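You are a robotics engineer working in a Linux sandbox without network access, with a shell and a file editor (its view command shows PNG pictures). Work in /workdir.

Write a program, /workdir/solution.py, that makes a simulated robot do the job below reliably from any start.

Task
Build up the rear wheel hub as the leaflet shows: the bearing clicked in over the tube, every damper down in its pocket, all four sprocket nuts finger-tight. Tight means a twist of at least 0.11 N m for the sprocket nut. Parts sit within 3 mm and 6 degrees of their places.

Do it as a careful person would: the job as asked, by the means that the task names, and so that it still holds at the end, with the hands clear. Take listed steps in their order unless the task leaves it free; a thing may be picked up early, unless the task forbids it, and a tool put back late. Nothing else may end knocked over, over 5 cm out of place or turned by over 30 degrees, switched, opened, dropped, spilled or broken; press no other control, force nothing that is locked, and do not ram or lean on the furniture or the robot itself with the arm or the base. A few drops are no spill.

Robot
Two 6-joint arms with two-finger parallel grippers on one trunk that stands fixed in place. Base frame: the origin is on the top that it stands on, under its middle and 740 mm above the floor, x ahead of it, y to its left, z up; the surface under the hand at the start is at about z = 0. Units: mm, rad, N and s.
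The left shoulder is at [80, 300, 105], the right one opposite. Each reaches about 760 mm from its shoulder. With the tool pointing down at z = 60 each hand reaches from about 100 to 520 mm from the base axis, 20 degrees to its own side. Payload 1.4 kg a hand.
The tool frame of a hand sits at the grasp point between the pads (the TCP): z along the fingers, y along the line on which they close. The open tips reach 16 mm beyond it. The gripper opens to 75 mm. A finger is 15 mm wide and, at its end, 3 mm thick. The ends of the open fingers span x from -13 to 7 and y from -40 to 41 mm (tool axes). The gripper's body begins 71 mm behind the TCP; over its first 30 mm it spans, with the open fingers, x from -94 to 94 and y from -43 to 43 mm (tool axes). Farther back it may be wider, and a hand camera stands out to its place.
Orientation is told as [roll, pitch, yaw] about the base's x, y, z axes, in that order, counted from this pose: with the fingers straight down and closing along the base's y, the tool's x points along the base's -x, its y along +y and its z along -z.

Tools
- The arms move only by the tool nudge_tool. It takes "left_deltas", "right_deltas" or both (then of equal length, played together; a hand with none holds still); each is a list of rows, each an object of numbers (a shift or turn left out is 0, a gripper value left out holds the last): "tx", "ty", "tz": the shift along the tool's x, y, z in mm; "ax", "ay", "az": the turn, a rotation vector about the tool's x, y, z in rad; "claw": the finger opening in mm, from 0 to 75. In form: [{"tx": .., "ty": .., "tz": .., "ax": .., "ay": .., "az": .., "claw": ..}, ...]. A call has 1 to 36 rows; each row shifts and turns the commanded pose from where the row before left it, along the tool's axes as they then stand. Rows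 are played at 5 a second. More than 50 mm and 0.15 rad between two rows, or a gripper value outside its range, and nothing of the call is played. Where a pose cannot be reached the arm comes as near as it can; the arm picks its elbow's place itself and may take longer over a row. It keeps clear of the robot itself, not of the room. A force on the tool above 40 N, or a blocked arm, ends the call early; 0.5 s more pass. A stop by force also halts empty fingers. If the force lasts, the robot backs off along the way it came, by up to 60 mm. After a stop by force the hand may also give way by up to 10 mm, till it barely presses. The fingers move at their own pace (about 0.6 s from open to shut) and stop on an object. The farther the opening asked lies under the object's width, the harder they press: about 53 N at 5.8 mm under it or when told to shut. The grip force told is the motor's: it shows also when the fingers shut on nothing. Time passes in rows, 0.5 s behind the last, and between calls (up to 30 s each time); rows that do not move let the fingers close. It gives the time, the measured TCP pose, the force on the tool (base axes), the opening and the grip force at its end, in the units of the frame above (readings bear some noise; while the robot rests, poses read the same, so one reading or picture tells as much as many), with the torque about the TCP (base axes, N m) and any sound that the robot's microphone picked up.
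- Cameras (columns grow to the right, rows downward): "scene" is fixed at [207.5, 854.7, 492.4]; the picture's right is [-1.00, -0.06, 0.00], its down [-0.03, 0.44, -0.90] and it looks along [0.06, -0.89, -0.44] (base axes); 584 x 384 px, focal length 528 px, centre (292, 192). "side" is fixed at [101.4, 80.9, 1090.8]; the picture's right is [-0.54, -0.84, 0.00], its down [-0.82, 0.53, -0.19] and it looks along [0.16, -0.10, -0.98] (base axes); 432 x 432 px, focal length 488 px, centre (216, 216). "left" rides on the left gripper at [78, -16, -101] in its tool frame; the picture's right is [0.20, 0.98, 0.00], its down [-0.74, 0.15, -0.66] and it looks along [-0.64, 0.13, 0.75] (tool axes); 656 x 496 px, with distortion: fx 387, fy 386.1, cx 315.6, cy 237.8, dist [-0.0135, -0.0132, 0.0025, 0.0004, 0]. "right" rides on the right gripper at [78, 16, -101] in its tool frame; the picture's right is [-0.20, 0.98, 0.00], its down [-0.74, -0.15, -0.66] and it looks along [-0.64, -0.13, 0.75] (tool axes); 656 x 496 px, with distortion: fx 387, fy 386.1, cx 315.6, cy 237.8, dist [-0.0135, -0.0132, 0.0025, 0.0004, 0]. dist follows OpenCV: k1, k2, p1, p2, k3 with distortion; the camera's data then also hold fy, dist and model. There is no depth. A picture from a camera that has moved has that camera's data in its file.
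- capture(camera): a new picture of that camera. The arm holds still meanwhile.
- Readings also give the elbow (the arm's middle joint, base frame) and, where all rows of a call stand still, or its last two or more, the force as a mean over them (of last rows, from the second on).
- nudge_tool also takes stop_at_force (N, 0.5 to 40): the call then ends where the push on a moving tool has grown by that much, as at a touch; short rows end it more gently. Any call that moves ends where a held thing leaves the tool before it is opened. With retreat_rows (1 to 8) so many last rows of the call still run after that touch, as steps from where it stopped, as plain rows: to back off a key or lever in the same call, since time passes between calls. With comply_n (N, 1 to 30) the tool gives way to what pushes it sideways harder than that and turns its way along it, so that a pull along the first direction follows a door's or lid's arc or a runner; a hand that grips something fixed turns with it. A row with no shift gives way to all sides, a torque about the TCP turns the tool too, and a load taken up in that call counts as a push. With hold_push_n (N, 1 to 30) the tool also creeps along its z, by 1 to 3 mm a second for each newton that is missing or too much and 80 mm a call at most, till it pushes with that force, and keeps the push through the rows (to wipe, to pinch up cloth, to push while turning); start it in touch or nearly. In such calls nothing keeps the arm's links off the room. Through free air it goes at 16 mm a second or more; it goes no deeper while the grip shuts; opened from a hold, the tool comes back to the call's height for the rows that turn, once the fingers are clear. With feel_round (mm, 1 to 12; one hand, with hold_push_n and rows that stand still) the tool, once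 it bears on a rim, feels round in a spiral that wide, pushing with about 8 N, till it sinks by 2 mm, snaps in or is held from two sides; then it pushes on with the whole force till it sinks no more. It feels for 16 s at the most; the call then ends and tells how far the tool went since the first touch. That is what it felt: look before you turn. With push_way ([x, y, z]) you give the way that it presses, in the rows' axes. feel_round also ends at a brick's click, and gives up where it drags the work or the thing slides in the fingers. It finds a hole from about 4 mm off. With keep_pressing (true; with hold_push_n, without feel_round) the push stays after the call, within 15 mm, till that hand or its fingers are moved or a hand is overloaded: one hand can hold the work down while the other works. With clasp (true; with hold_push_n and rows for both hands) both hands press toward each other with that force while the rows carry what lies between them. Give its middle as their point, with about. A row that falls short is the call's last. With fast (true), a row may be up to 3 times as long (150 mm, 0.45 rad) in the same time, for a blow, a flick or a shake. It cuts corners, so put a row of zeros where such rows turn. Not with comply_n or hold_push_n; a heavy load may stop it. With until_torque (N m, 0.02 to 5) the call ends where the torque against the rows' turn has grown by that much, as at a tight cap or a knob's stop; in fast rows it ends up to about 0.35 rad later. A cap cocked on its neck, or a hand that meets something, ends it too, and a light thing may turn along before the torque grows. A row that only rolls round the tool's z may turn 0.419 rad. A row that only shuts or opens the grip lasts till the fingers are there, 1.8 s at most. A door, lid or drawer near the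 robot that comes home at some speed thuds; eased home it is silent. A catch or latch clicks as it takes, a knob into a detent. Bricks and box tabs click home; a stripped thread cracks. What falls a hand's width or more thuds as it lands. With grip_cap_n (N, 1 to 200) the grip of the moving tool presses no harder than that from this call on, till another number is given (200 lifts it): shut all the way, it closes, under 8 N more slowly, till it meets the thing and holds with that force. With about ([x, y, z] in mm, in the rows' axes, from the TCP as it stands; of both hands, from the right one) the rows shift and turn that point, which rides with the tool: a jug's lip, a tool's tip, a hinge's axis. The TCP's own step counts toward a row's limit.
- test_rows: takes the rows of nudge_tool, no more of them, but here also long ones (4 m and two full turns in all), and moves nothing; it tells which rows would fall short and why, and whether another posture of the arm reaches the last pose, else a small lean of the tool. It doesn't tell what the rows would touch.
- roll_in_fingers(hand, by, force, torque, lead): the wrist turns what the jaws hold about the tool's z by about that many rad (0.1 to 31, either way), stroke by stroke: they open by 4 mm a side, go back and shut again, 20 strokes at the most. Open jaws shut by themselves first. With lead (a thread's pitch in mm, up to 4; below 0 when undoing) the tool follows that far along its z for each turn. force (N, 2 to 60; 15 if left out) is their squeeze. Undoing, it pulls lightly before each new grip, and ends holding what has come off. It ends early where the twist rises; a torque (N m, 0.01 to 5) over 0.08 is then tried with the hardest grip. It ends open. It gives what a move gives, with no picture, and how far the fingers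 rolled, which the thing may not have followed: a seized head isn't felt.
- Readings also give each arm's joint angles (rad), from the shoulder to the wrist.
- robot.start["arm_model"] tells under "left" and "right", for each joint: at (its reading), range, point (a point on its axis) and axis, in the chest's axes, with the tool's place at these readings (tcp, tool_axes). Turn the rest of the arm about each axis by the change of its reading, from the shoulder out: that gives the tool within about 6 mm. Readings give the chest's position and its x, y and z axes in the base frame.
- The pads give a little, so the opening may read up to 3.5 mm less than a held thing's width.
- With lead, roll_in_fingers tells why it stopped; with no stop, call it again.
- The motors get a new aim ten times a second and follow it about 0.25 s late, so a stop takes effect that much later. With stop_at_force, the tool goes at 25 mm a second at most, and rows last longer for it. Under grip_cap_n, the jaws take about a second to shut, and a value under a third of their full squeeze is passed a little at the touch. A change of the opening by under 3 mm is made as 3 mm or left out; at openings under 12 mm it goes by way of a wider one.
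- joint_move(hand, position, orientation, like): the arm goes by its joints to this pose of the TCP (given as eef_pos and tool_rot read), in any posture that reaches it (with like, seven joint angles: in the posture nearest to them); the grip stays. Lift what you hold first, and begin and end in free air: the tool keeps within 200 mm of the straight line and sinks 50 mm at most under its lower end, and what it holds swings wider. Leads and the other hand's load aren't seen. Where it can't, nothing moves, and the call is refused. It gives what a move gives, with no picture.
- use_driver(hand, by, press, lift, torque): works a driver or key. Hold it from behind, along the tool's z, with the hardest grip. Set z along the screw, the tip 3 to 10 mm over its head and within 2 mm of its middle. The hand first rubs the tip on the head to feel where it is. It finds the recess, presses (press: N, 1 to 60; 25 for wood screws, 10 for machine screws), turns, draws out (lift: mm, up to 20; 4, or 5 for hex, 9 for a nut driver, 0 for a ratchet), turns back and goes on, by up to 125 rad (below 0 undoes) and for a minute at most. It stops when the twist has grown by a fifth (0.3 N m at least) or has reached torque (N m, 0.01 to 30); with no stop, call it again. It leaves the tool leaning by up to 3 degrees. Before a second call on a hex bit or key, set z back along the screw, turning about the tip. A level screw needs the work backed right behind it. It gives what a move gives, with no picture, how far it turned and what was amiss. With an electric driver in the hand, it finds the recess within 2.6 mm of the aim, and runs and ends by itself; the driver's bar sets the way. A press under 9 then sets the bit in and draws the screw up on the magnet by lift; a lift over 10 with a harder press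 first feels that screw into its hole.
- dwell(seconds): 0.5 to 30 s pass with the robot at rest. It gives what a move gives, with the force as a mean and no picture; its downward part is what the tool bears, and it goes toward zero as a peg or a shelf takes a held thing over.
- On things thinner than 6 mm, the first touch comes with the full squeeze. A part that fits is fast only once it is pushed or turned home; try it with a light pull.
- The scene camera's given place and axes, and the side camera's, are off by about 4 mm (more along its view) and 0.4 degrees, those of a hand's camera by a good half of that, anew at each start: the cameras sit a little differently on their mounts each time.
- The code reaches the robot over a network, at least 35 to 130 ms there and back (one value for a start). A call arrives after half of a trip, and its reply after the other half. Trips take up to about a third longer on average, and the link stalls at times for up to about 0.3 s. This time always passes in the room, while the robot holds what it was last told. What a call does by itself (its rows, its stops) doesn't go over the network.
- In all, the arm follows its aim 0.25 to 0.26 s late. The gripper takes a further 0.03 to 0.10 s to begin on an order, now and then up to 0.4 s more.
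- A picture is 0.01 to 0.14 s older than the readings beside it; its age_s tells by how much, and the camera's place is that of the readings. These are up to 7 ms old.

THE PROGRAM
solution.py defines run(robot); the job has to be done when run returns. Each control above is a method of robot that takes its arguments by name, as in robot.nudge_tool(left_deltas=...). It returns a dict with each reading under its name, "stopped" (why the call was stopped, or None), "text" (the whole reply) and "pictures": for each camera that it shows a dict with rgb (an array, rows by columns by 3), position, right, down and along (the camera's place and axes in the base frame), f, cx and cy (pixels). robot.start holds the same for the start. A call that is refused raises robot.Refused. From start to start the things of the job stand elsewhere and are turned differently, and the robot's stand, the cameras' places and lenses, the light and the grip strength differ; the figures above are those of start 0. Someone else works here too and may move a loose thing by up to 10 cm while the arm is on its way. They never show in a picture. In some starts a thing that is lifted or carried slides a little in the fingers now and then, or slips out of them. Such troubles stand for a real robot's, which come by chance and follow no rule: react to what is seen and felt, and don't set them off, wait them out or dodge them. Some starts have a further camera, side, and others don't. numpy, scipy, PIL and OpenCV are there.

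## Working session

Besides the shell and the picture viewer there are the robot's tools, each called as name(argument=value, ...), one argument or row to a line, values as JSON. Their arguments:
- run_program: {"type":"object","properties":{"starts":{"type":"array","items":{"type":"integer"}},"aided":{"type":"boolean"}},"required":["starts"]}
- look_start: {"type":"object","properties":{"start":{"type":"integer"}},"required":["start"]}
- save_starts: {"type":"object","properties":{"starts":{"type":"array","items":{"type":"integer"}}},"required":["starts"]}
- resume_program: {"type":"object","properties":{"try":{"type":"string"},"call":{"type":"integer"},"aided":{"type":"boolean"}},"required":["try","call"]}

Start 0 reads:
time_s: 0.0
left_eef_pos: [397.3, 298.0, 132.0]
left_tool_rot: [-0.002, 0.002, 0.003]
left_contact_force: [-0.8, 0.1, 0.1]
left_ft_torque: [0.01, -0.04, -0.03]
left_gripper_width: 75.0
left_gripper_force: 0.0
left_joint angles: [0.005, 0.433, 0.0, 1.267, 1.442, 1.569, 0.007]
left_elbow: [191.0, 298.9, 345.0]
right_eef_pos: [398.2, -298.2, 130.8]
right_tool_rot: [0.001, 0.0, -0.002]
right_contact_force: [-0.7, 0.7, 0.0]
right_ft_torque: [0.03, 0.02, 0.0]
right_gripper_width: 75.0
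right_gripper_force: 0.2
right_joint angles: [0.003, 0.435, 0.0, 1.271, 1.436, 1.569, 0.005]
right_elbow: [191.0, -299.8, 344.0]
chest position: [0.1, 0.1, 105.0]
chest axes: [[1.0, 0.0, 0.0], [0.0, 1.0, 0.0], [0.0, 0.0, 1.0]]
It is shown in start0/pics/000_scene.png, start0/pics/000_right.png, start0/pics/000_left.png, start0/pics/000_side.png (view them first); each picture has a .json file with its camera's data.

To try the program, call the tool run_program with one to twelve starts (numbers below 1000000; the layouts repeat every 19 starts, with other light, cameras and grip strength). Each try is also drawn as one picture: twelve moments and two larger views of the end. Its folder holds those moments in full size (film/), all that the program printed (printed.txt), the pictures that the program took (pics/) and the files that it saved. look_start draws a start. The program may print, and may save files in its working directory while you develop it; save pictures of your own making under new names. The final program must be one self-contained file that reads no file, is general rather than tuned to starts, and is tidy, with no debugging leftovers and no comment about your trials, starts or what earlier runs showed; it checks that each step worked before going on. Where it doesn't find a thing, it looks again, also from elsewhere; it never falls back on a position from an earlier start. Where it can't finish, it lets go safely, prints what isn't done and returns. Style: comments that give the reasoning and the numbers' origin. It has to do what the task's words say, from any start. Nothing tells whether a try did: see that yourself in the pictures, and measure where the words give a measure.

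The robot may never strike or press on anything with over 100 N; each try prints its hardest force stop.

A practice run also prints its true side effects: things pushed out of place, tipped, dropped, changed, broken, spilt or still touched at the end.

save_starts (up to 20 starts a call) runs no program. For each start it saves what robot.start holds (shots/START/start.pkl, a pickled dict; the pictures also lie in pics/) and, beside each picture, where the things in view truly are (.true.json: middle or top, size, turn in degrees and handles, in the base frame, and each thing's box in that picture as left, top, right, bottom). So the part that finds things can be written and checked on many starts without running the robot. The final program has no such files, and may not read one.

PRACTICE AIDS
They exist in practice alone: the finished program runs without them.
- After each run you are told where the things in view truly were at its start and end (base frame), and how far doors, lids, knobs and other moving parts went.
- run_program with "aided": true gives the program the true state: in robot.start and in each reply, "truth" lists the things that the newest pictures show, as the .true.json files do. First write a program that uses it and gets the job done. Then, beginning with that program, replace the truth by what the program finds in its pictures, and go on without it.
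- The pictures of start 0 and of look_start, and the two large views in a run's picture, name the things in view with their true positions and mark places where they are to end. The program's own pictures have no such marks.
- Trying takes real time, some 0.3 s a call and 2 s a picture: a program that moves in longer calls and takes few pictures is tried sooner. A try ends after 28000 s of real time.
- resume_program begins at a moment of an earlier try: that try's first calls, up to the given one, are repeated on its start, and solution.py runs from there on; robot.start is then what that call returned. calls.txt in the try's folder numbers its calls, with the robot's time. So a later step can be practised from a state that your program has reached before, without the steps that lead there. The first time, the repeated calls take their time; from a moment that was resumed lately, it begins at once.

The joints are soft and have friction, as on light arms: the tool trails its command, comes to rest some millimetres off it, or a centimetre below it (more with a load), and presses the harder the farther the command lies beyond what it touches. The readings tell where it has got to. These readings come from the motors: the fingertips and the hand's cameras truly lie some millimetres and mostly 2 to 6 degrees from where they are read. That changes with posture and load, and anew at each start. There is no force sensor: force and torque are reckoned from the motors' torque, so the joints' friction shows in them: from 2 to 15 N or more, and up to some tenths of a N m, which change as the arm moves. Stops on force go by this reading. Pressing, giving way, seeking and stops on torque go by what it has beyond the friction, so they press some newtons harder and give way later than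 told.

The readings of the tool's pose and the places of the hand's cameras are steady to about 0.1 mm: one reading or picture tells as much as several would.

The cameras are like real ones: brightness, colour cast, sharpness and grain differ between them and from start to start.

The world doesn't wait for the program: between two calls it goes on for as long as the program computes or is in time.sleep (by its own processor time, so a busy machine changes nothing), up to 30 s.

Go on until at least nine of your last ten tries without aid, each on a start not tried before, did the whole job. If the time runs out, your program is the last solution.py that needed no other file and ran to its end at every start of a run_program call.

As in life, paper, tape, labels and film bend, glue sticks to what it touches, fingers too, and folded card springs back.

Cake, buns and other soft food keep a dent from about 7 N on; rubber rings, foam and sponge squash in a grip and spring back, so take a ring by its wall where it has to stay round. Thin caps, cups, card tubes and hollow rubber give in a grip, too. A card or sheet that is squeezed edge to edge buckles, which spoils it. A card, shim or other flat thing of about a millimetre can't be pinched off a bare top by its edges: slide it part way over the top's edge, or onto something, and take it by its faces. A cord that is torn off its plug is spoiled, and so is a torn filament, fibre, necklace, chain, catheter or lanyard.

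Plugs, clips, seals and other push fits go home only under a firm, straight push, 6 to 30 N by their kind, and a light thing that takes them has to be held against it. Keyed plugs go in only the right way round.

```bash
cd /workdir; ls -laR . | head -60; nproc; free -g; python3 -c "import cv2, scipy, numpy; print(cv2.__version__, scipy.__version__, numpy.__version__)"; pip list 2>/dev/null
```

```text
.:
total 16
drwxr-xr-x  4 agent agent 4096 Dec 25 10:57 .
drwxr-xr-x 22 root  root  4096 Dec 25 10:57 ..
drwxr-xr-x  2 agent agent 4096 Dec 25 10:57 pics
drwxr-xr-x  3 agent agent 4096 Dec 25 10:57 start0

./pics:
total 8
drwxr-xr-x 2 agent agent 4096 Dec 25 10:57 .
drwxr-xr-x 4 agent agent 4096 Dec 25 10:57 ..

./start0:
total 12
drwxr-xr-x 3 agent agent 4096 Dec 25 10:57 .
drwxr-xr-x 4 agent agent 4096 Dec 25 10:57 ..
drwxr-xr-x 2 agent agent 4096 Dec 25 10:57 pics

./start0/pics:
total 1488
drwxr-xr-x 2 agent agent   4096 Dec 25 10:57 .
drwxr-xr-x 3 agent agent   4096 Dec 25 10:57 ..
-rw-r--r-- 1 agent agent    275 Jan  1  1970 000_left.json
-rw-r--r-- 1 agent agent 436842 Jan  1  1970 000_left.png
-rw-r--r-- 1 agent agent    275 Jan  1  1970 000_right.json
-rw-r--r-- 1 agent agent 407084 Jan  1  1970 000_right.png
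-rw-r--r-- 1 agent agent    196 Jan  1  1970 000_scene.json
-rw-r--r-- 1 agent agent 321210 Jan  1  1970 000_scene.png
-rw-r--r-- 1 agent agent    195 Jan  1  1970 000_side.json
-rw-r--r-- 1 agent agent 326315 Jan  1  1970 000_side.png
2
               total        used        free      shared  buff/cache   available
Mem:               3           0           3           0           0           3
Swap:              0           0           0
4.12.0 1.16.1 2.3.5
```

View /workdir/start0/pics/000_scene.png

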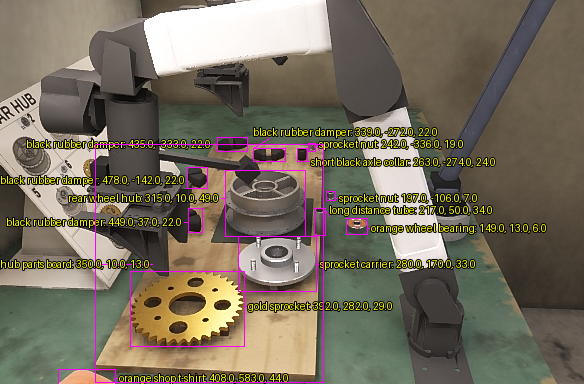

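View /workdir/start0/pics/000_right.png

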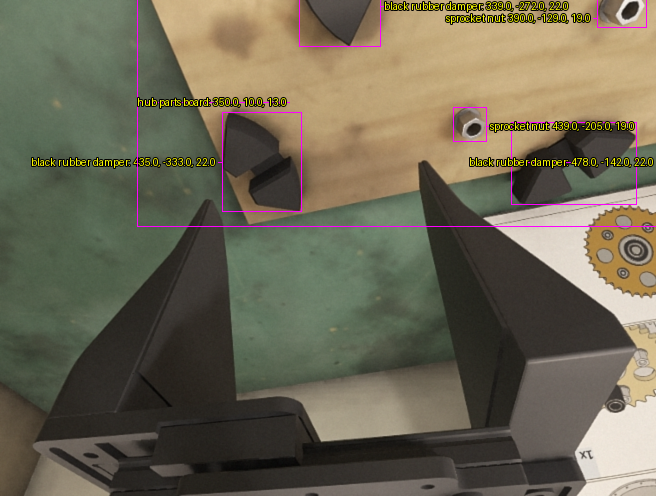

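View /workdir/start0/pics/000_left.png

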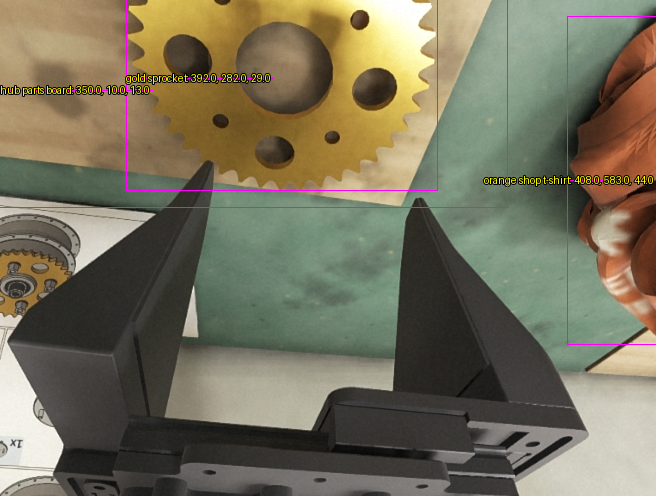

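View /workdir/start0/pics/000_side.png

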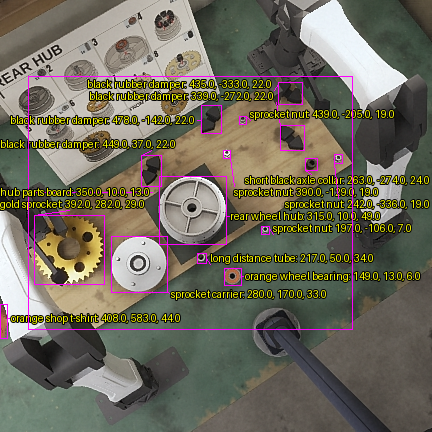

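save_starts(
  starts=[0,1,2,3,4,5,6,7,8,9,10,11,12,13,14,15,16,17,18],
)

```text
shots/0: start.pkl, pics/000_scene.true.json, pics/000_right.true.json, pics/000_left.true.json, pics/000_side.true.json
shots/1: start.pkl, pics/000_scene.true.json, pics/000_right.true.json, pics/000_left.true.json, pics/000_side.true.json
shots/2: start.pkl, pics/000_scene.true.json, pics/000_right.true.json, pics/000_left.true.json, pics/000_side.true.json
shots/3: start.pkl, pics/000_scene.true.json, pics/000_right.true.json, pics/000_left.true.json, pics/000_side.true.json
shots/4: start.pkl, pics/000_scene.true.json, pics/000_right.true.json, pics/000_left.true.json, pics/000_side.true.json
shots/5: start.pkl, pics/000_scene.true.json, pics/000_right.true.json, pics/000_left.true.json, pics/000_side.true.json
shots/6: start.pkl, pics/000_scene.true.json, pics/000_right.true.json, pics/000_left.true.json, pics/000_side.true.json
shots/7: start.pkl, pics/000_scene.true.json, pics/000_right.true.json, pics/000_left.true.json, pics/000_side.true.json
shots/8: start.pkl, pics/000_scene.true.json, pics/000_right.true.json, pics/000_left.true.json, pics/000_side.true.json
shots/9: start.pkl, pics/000_scene.true.json, pics/000_right.true.json, pics/000_left.true.json, pics/000_side.true.json
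shots/10: start.pkl, pics/000_scene.true.json, pics/000_right.true.json, pics/000_left.true.json, pics/000_side.true.json
shots/11: start.pkl, pics/000_scene.true.json, pics/000_right.true.json, pics/000_left.true.json, pics/000_side.true.json
shots/12: start.pkl, pics/000_scene.true.json, pics/000_right.true.json, pics/000_left.true.json, pics/000_side.true.json
shots/13: start.pkl, pics/000_scene.true.json, pics/000_right.true.json, pics/000_left.true.json, pics/000_side.true.json
shots/14: start.pkl, pics/000_scene.true.json, pics/000_right.true.json, pics/000_left.true.json, pics/000_side.true.json
shots/15: start.pkl, pics/000_scene.true.json, pics/000_right.true.json, pics/000_left.true.json, pics/000_side.true.json
shots/16: start.pkl, pics/000_scene.true.json, pics/000_right.true.json, pics/000_left.true.json, pics/000_side.true.json
shots/17: start.pkl, pics/000_scene.true.json, pics/000_right.true.json, pics/000_left.true.json, pics/000_side.true.json
shots/18: start.pkl, pics/000_scene.true.json, pics/000_right.true.json, pics/000_left.true.json, pics/000_side.true.json
```

```bash
cd /workdir; cat start0/pics/*.json; ls -R shots | head -40; python3 --version; which gcc g++ cc clang; python3 -c "import matplotlib; print(matplotlib.__version__)"; python3 -c "import torch"; python3 -c "import sklearn"; python3 -c "import numba"; python3 -c "import skimage"
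```

```text
{"position": [319.1, 280.9, 233.0], "right": [-0.2072, 0.9783, -0.0002], "down": [0.7378, 0.1564, 0.6567], "along": [0.6425, 0.1359, -0.7541], "f": 387.0, "cx": 315.6, "cy": 237.8, "fy": 386.1, "dist": [-0.0135, -0.0132, 0.0025, 0.0004, 0], "model": "radial", "age_s": 0.089}{"position": [318.4, -283.0, 229.9], "right": [0.2041, 0.979, 0.0034], "down": [0.7365, -0.1558, 0.6582], "along": [0.6448, -0.1318, -0.7529], "f": 387.0, "cx": 315.6, "cy": 237.8, "fy": 386.1, "dist": [-0.0135, -0.0132, 0.0025, 0.0004, 0], "model": "radial", "age_s": 0.093}{"position": [207.5, 854.7, 492.4], "right": [-0.9981, -0.0621, 0.0], "down": [-0.0275, 0.4423, -0.8965], "along": [0.0557, -0.8947, -0.4431], "f": 527.5, "cx": 292.0, "cy": 192.0, "age_s": 0.069}{"position": [101.4, 80.9, 1090.8], "right": [-0.5417, -0.8405, 0.0], "down": [-0.825, 0.5318, -0.1912], "along": [0.1607, -0.1036, -0.9816], "f": 488.1, "cx": 216.0, "cy": 216.0, "age_s": 0.088}shots:
0
1
10
11
12
13
14
15
16
17
18
2
3
4
5
6
7
8
9

shots/0:
pics
start.pkl

shots/0/pics:
000_left.json
000_left.png
000_left.true.json
000_right.json
000_right.png
000_right.true.json
000_scene.json
000_scene.png
000_scene.true.json
000_side.json
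000_side.png
000_side.true.json

shots/1:
Python 3.13.15which: no gcc in (/usr/local/sbin:/usr/local/bin:/usr/sbin:/usr/bin:/sbin:/bin)
which: no g++ in (/usr/local/sbin:/usr/local/bin:/usr/sbin:/usr/bin:/sbin:/bin)
which: no cc in (/usr/local/sbin:/usr/local/bin:/usr/sbin:/usr/bin:/sbin:/bin)
which: no clang in (/usr/local/sbin:/usr/local/bin:/usr/sbin:/usr/bin:/sbin:/bin)
Traceback (most recent call last):
  File "<string>", line 1, in <module>
    import matplotlib; print(matplotlib.__version__)
    ^^^^^^^^^^^^^^^^^
ModuleNotFoundError: No module named 'matplotlib'
Traceback (most recent call last):
  File "<string>", line 1, in <module>
    import torch
ModuleNotFoundError: No module named 'torch'
Traceback (most recent call last):
  File "<string>", line 1, in <module>
    import sklearn
ModuleNotFoundError: No module named 'sklearn'
Traceback (most recent call last):
  File "<string>", line 1, in <module>
    import numba
ModuleNotFoundError: No module named 'numba'
Traceback (most recent call last):
  File "<string>", line 1, in <module>
    import skimage
ModuleNotFoundError: No module named 'skimage'
```

```bash
cd /workdir; cat shots/0/pics/000_side.true.json; echo; python3 -c "
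import pickle, pprint
d=pickle.load(open('shots/0/start.pkl','rb'))
for k,v in d.items():
    if k=='pictures':
        for c,p in v.items():
            print(c,{a:(b if a!='rgb' else b.shape) for a,b in p.items()})
    else: print(k, repr(v))
"
```

```text
{"time_s": 0.0, "things": [{"name": "long distance tube", "centre": [217.0, 50.0, 34.0], "size": [19.0, 19.0, 44.0], "yaw": -81.0, "tilt": 0, "foot_top_z": [12.0, 56.0], "box": [197, 253, 206, 263]}, {"name": "black rubber damper", "centre": [478.0, -142.0, 22.0], "size": [34.0, 74.0, 20.0], "yaw": 29.0, "tilt": 0, "foot_top_z": [12.0, 32.0], "box": [201, 105, 221, 133]}, {"name": "black rubber damper", "centre": [449.0, 37.0, 22.0], "size": [34.0, 74.0, 20.0], "yaw": -144.0, "tilt": 0, "foot_top_z": [12.0, 32.0], "box": [141, 155, 161, 186]}, {"name": "black rubber damper", "centre": [339.0, -272.0, 22.0], "size": [34.0, 74.0, 20.0], "yaw": -81.0, "tilt": 0, "foot_top_z": [12.0, 32.0], "box": [280, 125, 304, 150]}, {"name": "black rubber damper", "centre": [435.0, -333.0, 22.0], "size": [34.0, 74.0, 20.0], "yaw": 110.0, "tilt": 0, "foot_top_z": [12.0, 32.0], "box": [278, 82, 302, 104]}, {"name": "sprocket carrier", "centre": [280.0, 170.0, 33.0], "size": [120.0, 120.0, 41.0], "yaw": -90.0, "tilt": 0, "foot_top_z": [12.0, 53.0], "box": [111, 236, 167, 292]}, {"name": "gold sprocket", "centre": [392.0, 282.0, 29.0], "size": [149.0, 149.0, 6.0], "yaw": -90.0, "tilt": 0, "foot_top_z": [26.0, 32.0], "box": [34, 215, 104, 284]}, {"name": "short black axle collar", "centre": [263.0, -274.0, 24.0], "size": [22.0, 21.0, 24.0], "yaw": -95.0, "tilt": 0, "foot_top_z": [12.0, 36.0], "box": [305, 158, 317, 170]}, {"name": "orange wheel bearing", "centre": [149.0, 13.0, 6.0], "size": [37.0, 36.0, 12.0], "yaw": -129.0, "tilt": 0,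 "foot_top_z": [0.0, 12.0], "box": [224, 268, 241, 285]}, {"name": "sprocket nut", "centre": [390.0, -129.0, 19.0], "size": [17.0, 16.0, 13.0], "yaw": 40.0, "tilt": 0, "foot_top_z": [12.0, 25.0], "box": [223, 150, 230, 158]}, {"name": "sprocket nut", "centre": [439.0, -205.0, 19.0], "size": [17.0, 16.0, 13.0], "yaw": 172.0, "tilt": 0, "foot_top_z": [12.0, 25.0], "box": [239, 116, 246, 124]}, {"name": "sprocket nut", "centre": [197.0, -106.0, 7.0], "size": [17.0, 16.0, 13.0], "yaw": -58.0, "tilt": 0, "foot_top_z": [0.0, 13.0], "box": [261, 226, 269, 234]}, {"name": "sprocket nut", "centre": [242.0, -336.0, 19.0], "size": [17.0, 16.0, 13.0], "yaw": 88.0, "tilt": 0, "foot_top_z": [12.0, 25.0], "box": [334, 154, 342, 163]}, {"name": "orange shop t-shirt", "centre": [408.0, 583.0, 44.0], "corners": [[260.0, 648.0, 7.0], [307.0, 499.0, 2.0], [483.0, 520.0, 61.0], [479.0, 673.0, 3.0]], "top_z": 144.0, "own_corners": [[400.0, 677.0, 3.0], [426.0, 573.0, 2.0], [279.0, 664.0, 12.0], [467.0, 652.0, 1.0]], "lies_open": 0.12, "neck": [376.0, 473.0, 5.0], "box": [0, 304, 7, 338]}, {"name": "rear wheel hub", "centre": [315.0, 10.0, 49.0], "size": [144.0, 144.0, 70.0], "yaw": -90.0, "tilt": 0, "foot_top_z": [14.0, 84.0], "box": [159, 176, 226, 244]}, {"name": "hub parts board", "centre": [350.0, 10.0, 13.0], "size": [740.0, 270.0, 26.0], "yaw": -90.0, "tilt": 0, "foot_top_z": [0.0, 26.0], "box": [28, 76, 352, 329]}]}
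stopped None
text 'time_s: 0.0\nleft_eef_pos: [397.3, 298.0, 132.0]\nleft_tool_rot: [-0.002, 0.002, 0.003]\nleft_contact_force: [-0.8, 0.1, 0.1]\nleft_ft_torque: [0.01, -0.04, -0.03]\nleft_gripper_width: 75.0\nleft_gripper_force: 0.0\nleft_joint angles: [0.005, 0.433, 0.0, 1.267, 1.442, 1.569, 0.007]\nleft_elbow: [191.0, 298.9, 345.0]\nright_eef_pos: [398.2, -298.2, 130.8]\nright_tool_rot: [0.001, 0.0, -0.002]\nright_contact_force: [-0.7, 0.7, 0.0]\nright_ft_torque: [0.03, 0.02, 0.0]\nright_gripper_width: 75.0\nright_gripper_force: 0.2\nright_joint angles: [0.003, 0.435, 0.0, 1.271, 1.436, 1.569, 0.005]\nright_elbow: [191.0, -299.8, 344.0]\nchest position: [0.1, 0.1, 105.0]\nchest axes: [[1.0, 0.0, 0.0], [0.0, 1.0, 0.0], [0.0, 0.0, 1.0]]'
time_s 0.0
left_eef_pos [397.3, 298.0, 132.0]
left_tool_rot [-0.002, 0.002, 0.003]
left_contact_force [-0.8, 0.1, 0.1]
left_ft_torque [0.01, -0.04, -0.03]
left_gripper_width 75.0
left_gripper_force 0.0
left_joint angles [0.005, 0.433, 0.0, 1.267, 1.442, 1.569, 0.007]
left_elbow [191.0, 298.9, 345.0]
right_eef_pos [398.2, -298.2, 130.8]
right_tool_rot [0.001, 0.0, -0.002]
right_contact_force [-0.7, 0.7, 0.0]
right_ft_torque [0.03, 0.02, 0.0]
right_gripper_width 75.0
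right_gripper_force 0.2
right_joint angles [0.003, 0.435, 0.0, 1.271, 1.436, 1.569, 0.005]
right_elbow [191.0, -299.8, 344.0]
chest position [0.1, 0.1, 105.0]
chest axes [[1.0, 0.0, 0.0], [0.0, 1.0, 0.0], [0.0, 0.0, 1.0]]
scene {'position': array([207.5, 854.7, 492.4]), 'right': array([-0.9981, -0.0621,  0.    ]), 'down': array([-0.0275,  0.4423, -0.8965]), 'along': array([ 0.0557, -0.8947, -0.4431]), 'f': 527.5, 'cx': 292.0, 'cy': 192.0, 'age_s': 0.069, 'rgb': (384, 584, 3)}
right {'position': array([ 318.4, -283. ,  229.9]), 'right': array([0.2041, 0.979 , 0.0034]), 'down': array([ 0.7365, -0.1558,  0.6582]), 'along': array([ 0.6448, -0.1318, -0.7529]), 'f': 387.0, 'cx': 315.6, 'cy': 237.8, 'fy': 386.1, 'dist': array([-0.0135, -0.0132,  0.0025,  0.0004,  0.    ]), 'model': 'radial', 'age_s': 0.093, 'rgb': (496, 656, 3)}
left {'position': array([319.1, 280.9, 233. ]), 'right': array([-2.072e-01,  9.783e-01, -2.000e-04]), 'down': array([0.7378, 0.1564, 0.6567]), 'along': array([ 0.6425,  0.1359, -0.7541]), 'f': 387.0, 'cx': 315.6, 'cy': 237.8, 'fy': 386.1, 'dist': array([-0.0135, -0.0132,  0.0025,  0.0004,  0.    ]), 'model': 'radial', 'age_s': 0.089, 'rgb': (496, 656, 3)}
side {'position': array([ 101.4,   80.9, 1090.8]), 'right': array([-0.5417, -0.8405,  0.    ]), 'down': array([-0.825 ,  0.5318, -0.1912]), 'along': array([ 0.1607, -0.1036, -0.9816]), 'f': 488.1, 'cx': 216.0, 'cy': 216.0, 'age_s': 0.088, 'rgb': (432, 432, 3)}
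arm_model {'left': {'at': [0.00471, 0.43284, 0.0, 1.26781, 1.44251, 1.56975, 0.00768], 'range': [[-2.58309, 3.01942], [-1.53589, 2.05949], [0.0, 0.0], [0.03491, 3.05433], [-1.53589, 1.53589], [0.03491, 3.10669], [-2.05949, 2.05949]], 'point': [[60.0, 300.0, -40.9], [80.0, 299.9, 0.0], [80.0, 299.9, 0.0], [190.7, 299.4, 239.7], [441.4, 298.2, 267.5], [480.8, 298.0, 193.4], [441.3, 298.2, 158.2]], 'axis': [[0.0, 0.0, -1.0], [0.0047, 1.0, 0.0], [0.0, 0.0, 0.0], [0.0047, 1.0, 0.0], [0.0047, 1.0, 0.0], [1.0, -0.0047, -0.0015], [0.0015, 0.0011, 1.0]], 'slides': [False, False, False, False, False, False, False], 'tcp': [397.1, 297.9, 27.2], 'tool_axes': [[-1.0, -0.003, 0.0015], [-0.003, 1.0, -0.0011], [-0.0015, -0.0011, -1.0]]}, 'right': {'at': [0.00349, 0.43459, 0.0, 1.27043, 1.43588, 1.56923, 0.00559], 'range': [[-2.58309, 3.01942], [-1.53589, 2.05949], [0.0, 0.0], [0.03491, 3.05433], [-1.53589, 1.53589], [0.03491, 3.10669], [-2.05949, 2.05949]], 'point': [[60.0, -300.0, -40.9], [80.0, -299.9, 0.0], [80.0, -299.9, 0.0], [191.2, -299.5, 239.5], [442.0, -298.6, 266.1], [481.5, -298.5, 192.2], [442.1, -298.6, 156.8]], 'axis': [[0.0, 0.0, 1.0], [-0.0035, 1.0, 0.0], [0.0, 0.0, 0.0], [-0.0035, 1.0, 0.0], [-0.0035, 1.0, 0.0], [-1.0, -0.0035, -0.0007], [0.0007, 0.0016, -1.0]], 'slides': [False, False, False, False, False, False, False], 'tcp': [398.2, -298.3, 25.8], 'tool_axes': [[-1.0, 0.0021, -0.0007], [0.0021, 1.0, 0.0016], [0.0007, 0.0016, -1.0]]}}
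```

```bash
cd /workdir; mkdir -p v; python3 -c "
import cv2, numpy as np, os
ims=[]
for s in range(19):
    p=f'shots/{s}/pics/000_side.png'
    im=cv2.imread(p) if os.path.exists(p) else np.zeros((432,432,3),np.uint8)
    print(s,im.shape)
    im=cv2.resize(im,(432,432))
    cv2.putText(im,str(s),(5,25),0,0.9,(0,255,255),2)
    ims.append(im)
ims.append(np.zeros((432,432,3),np.uint8))
cv2.imwrite('v/side_a.png',np.vstack([np.hstack(ims[i*4:i*4+4]) for i in range(0,3)]))
cv2.imwrite('v/side_b.png',np.vstack([np.hstack(ims[i*4:i*4+4]) for i in range(3,5)]))
ims=[]
for s in range(19):
    p=f'shots/{s}/pics/000_scene.png'
    im=cv2.imread(p)
    print(s,im.shape)
    im=cv2.resize(im,(584,384))
    cv2.putText(im,str(s),(5,25),0,0.9,(0,255,255),2)
    ims.append(im)
ims+= [np.zeros((384,584,3),np.uint8)]*2
cv2.imwrite('v/scene_a.png',np.vstack([np.hstack(ims[i*3:i*3+3]) for i in range(0,4)]))
cv2.imwrite('v/scene_b.png',np.vstack([np.hstack(ims[i*3:i*3+3]) for i in range(4,7)]))
"
```

```text
0 (432, 432, 3)
1 (432, 432, 3)
2 (432, 432, 3)
3 (432, 432, 3)
4 (432, 432, 3)
5 (432, 432, 3)
6 (432, 432, 3)
7 (432, 432, 3)
8 (432, 432, 3)
9 (432, 432, 3)
10 (432, 432, 3)
11 (432, 432, 3)
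12 (432, 432, 3)
13 (432, 432, 3)
14 (432, 432, 3)
15 (432, 432, 3)
16 (432, 432, 3)
17 (432, 432, 3)
18 (432, 432, 3)
0 (384, 584, 3)
1 (384, 584, 3)
2 (384, 584, 3)
3 (384, 584, 3)
4 (384, 584, 3)
5 (384, 584, 3)
6 (384, 584, 3)
7 (384, 584, 3)
8 (384, 584, 3)
9 (384, 584, 3)
10 (384, 584, 3)
11 (384, 584, 3)
12 (384, 584, 3)
13 (384, 584, 3)
14 (384, 584, 3)
15 (384, 584, 3)
16 (384, 584, 3)
17 (384, 584, 3)
18 (384, 584, 3)
```

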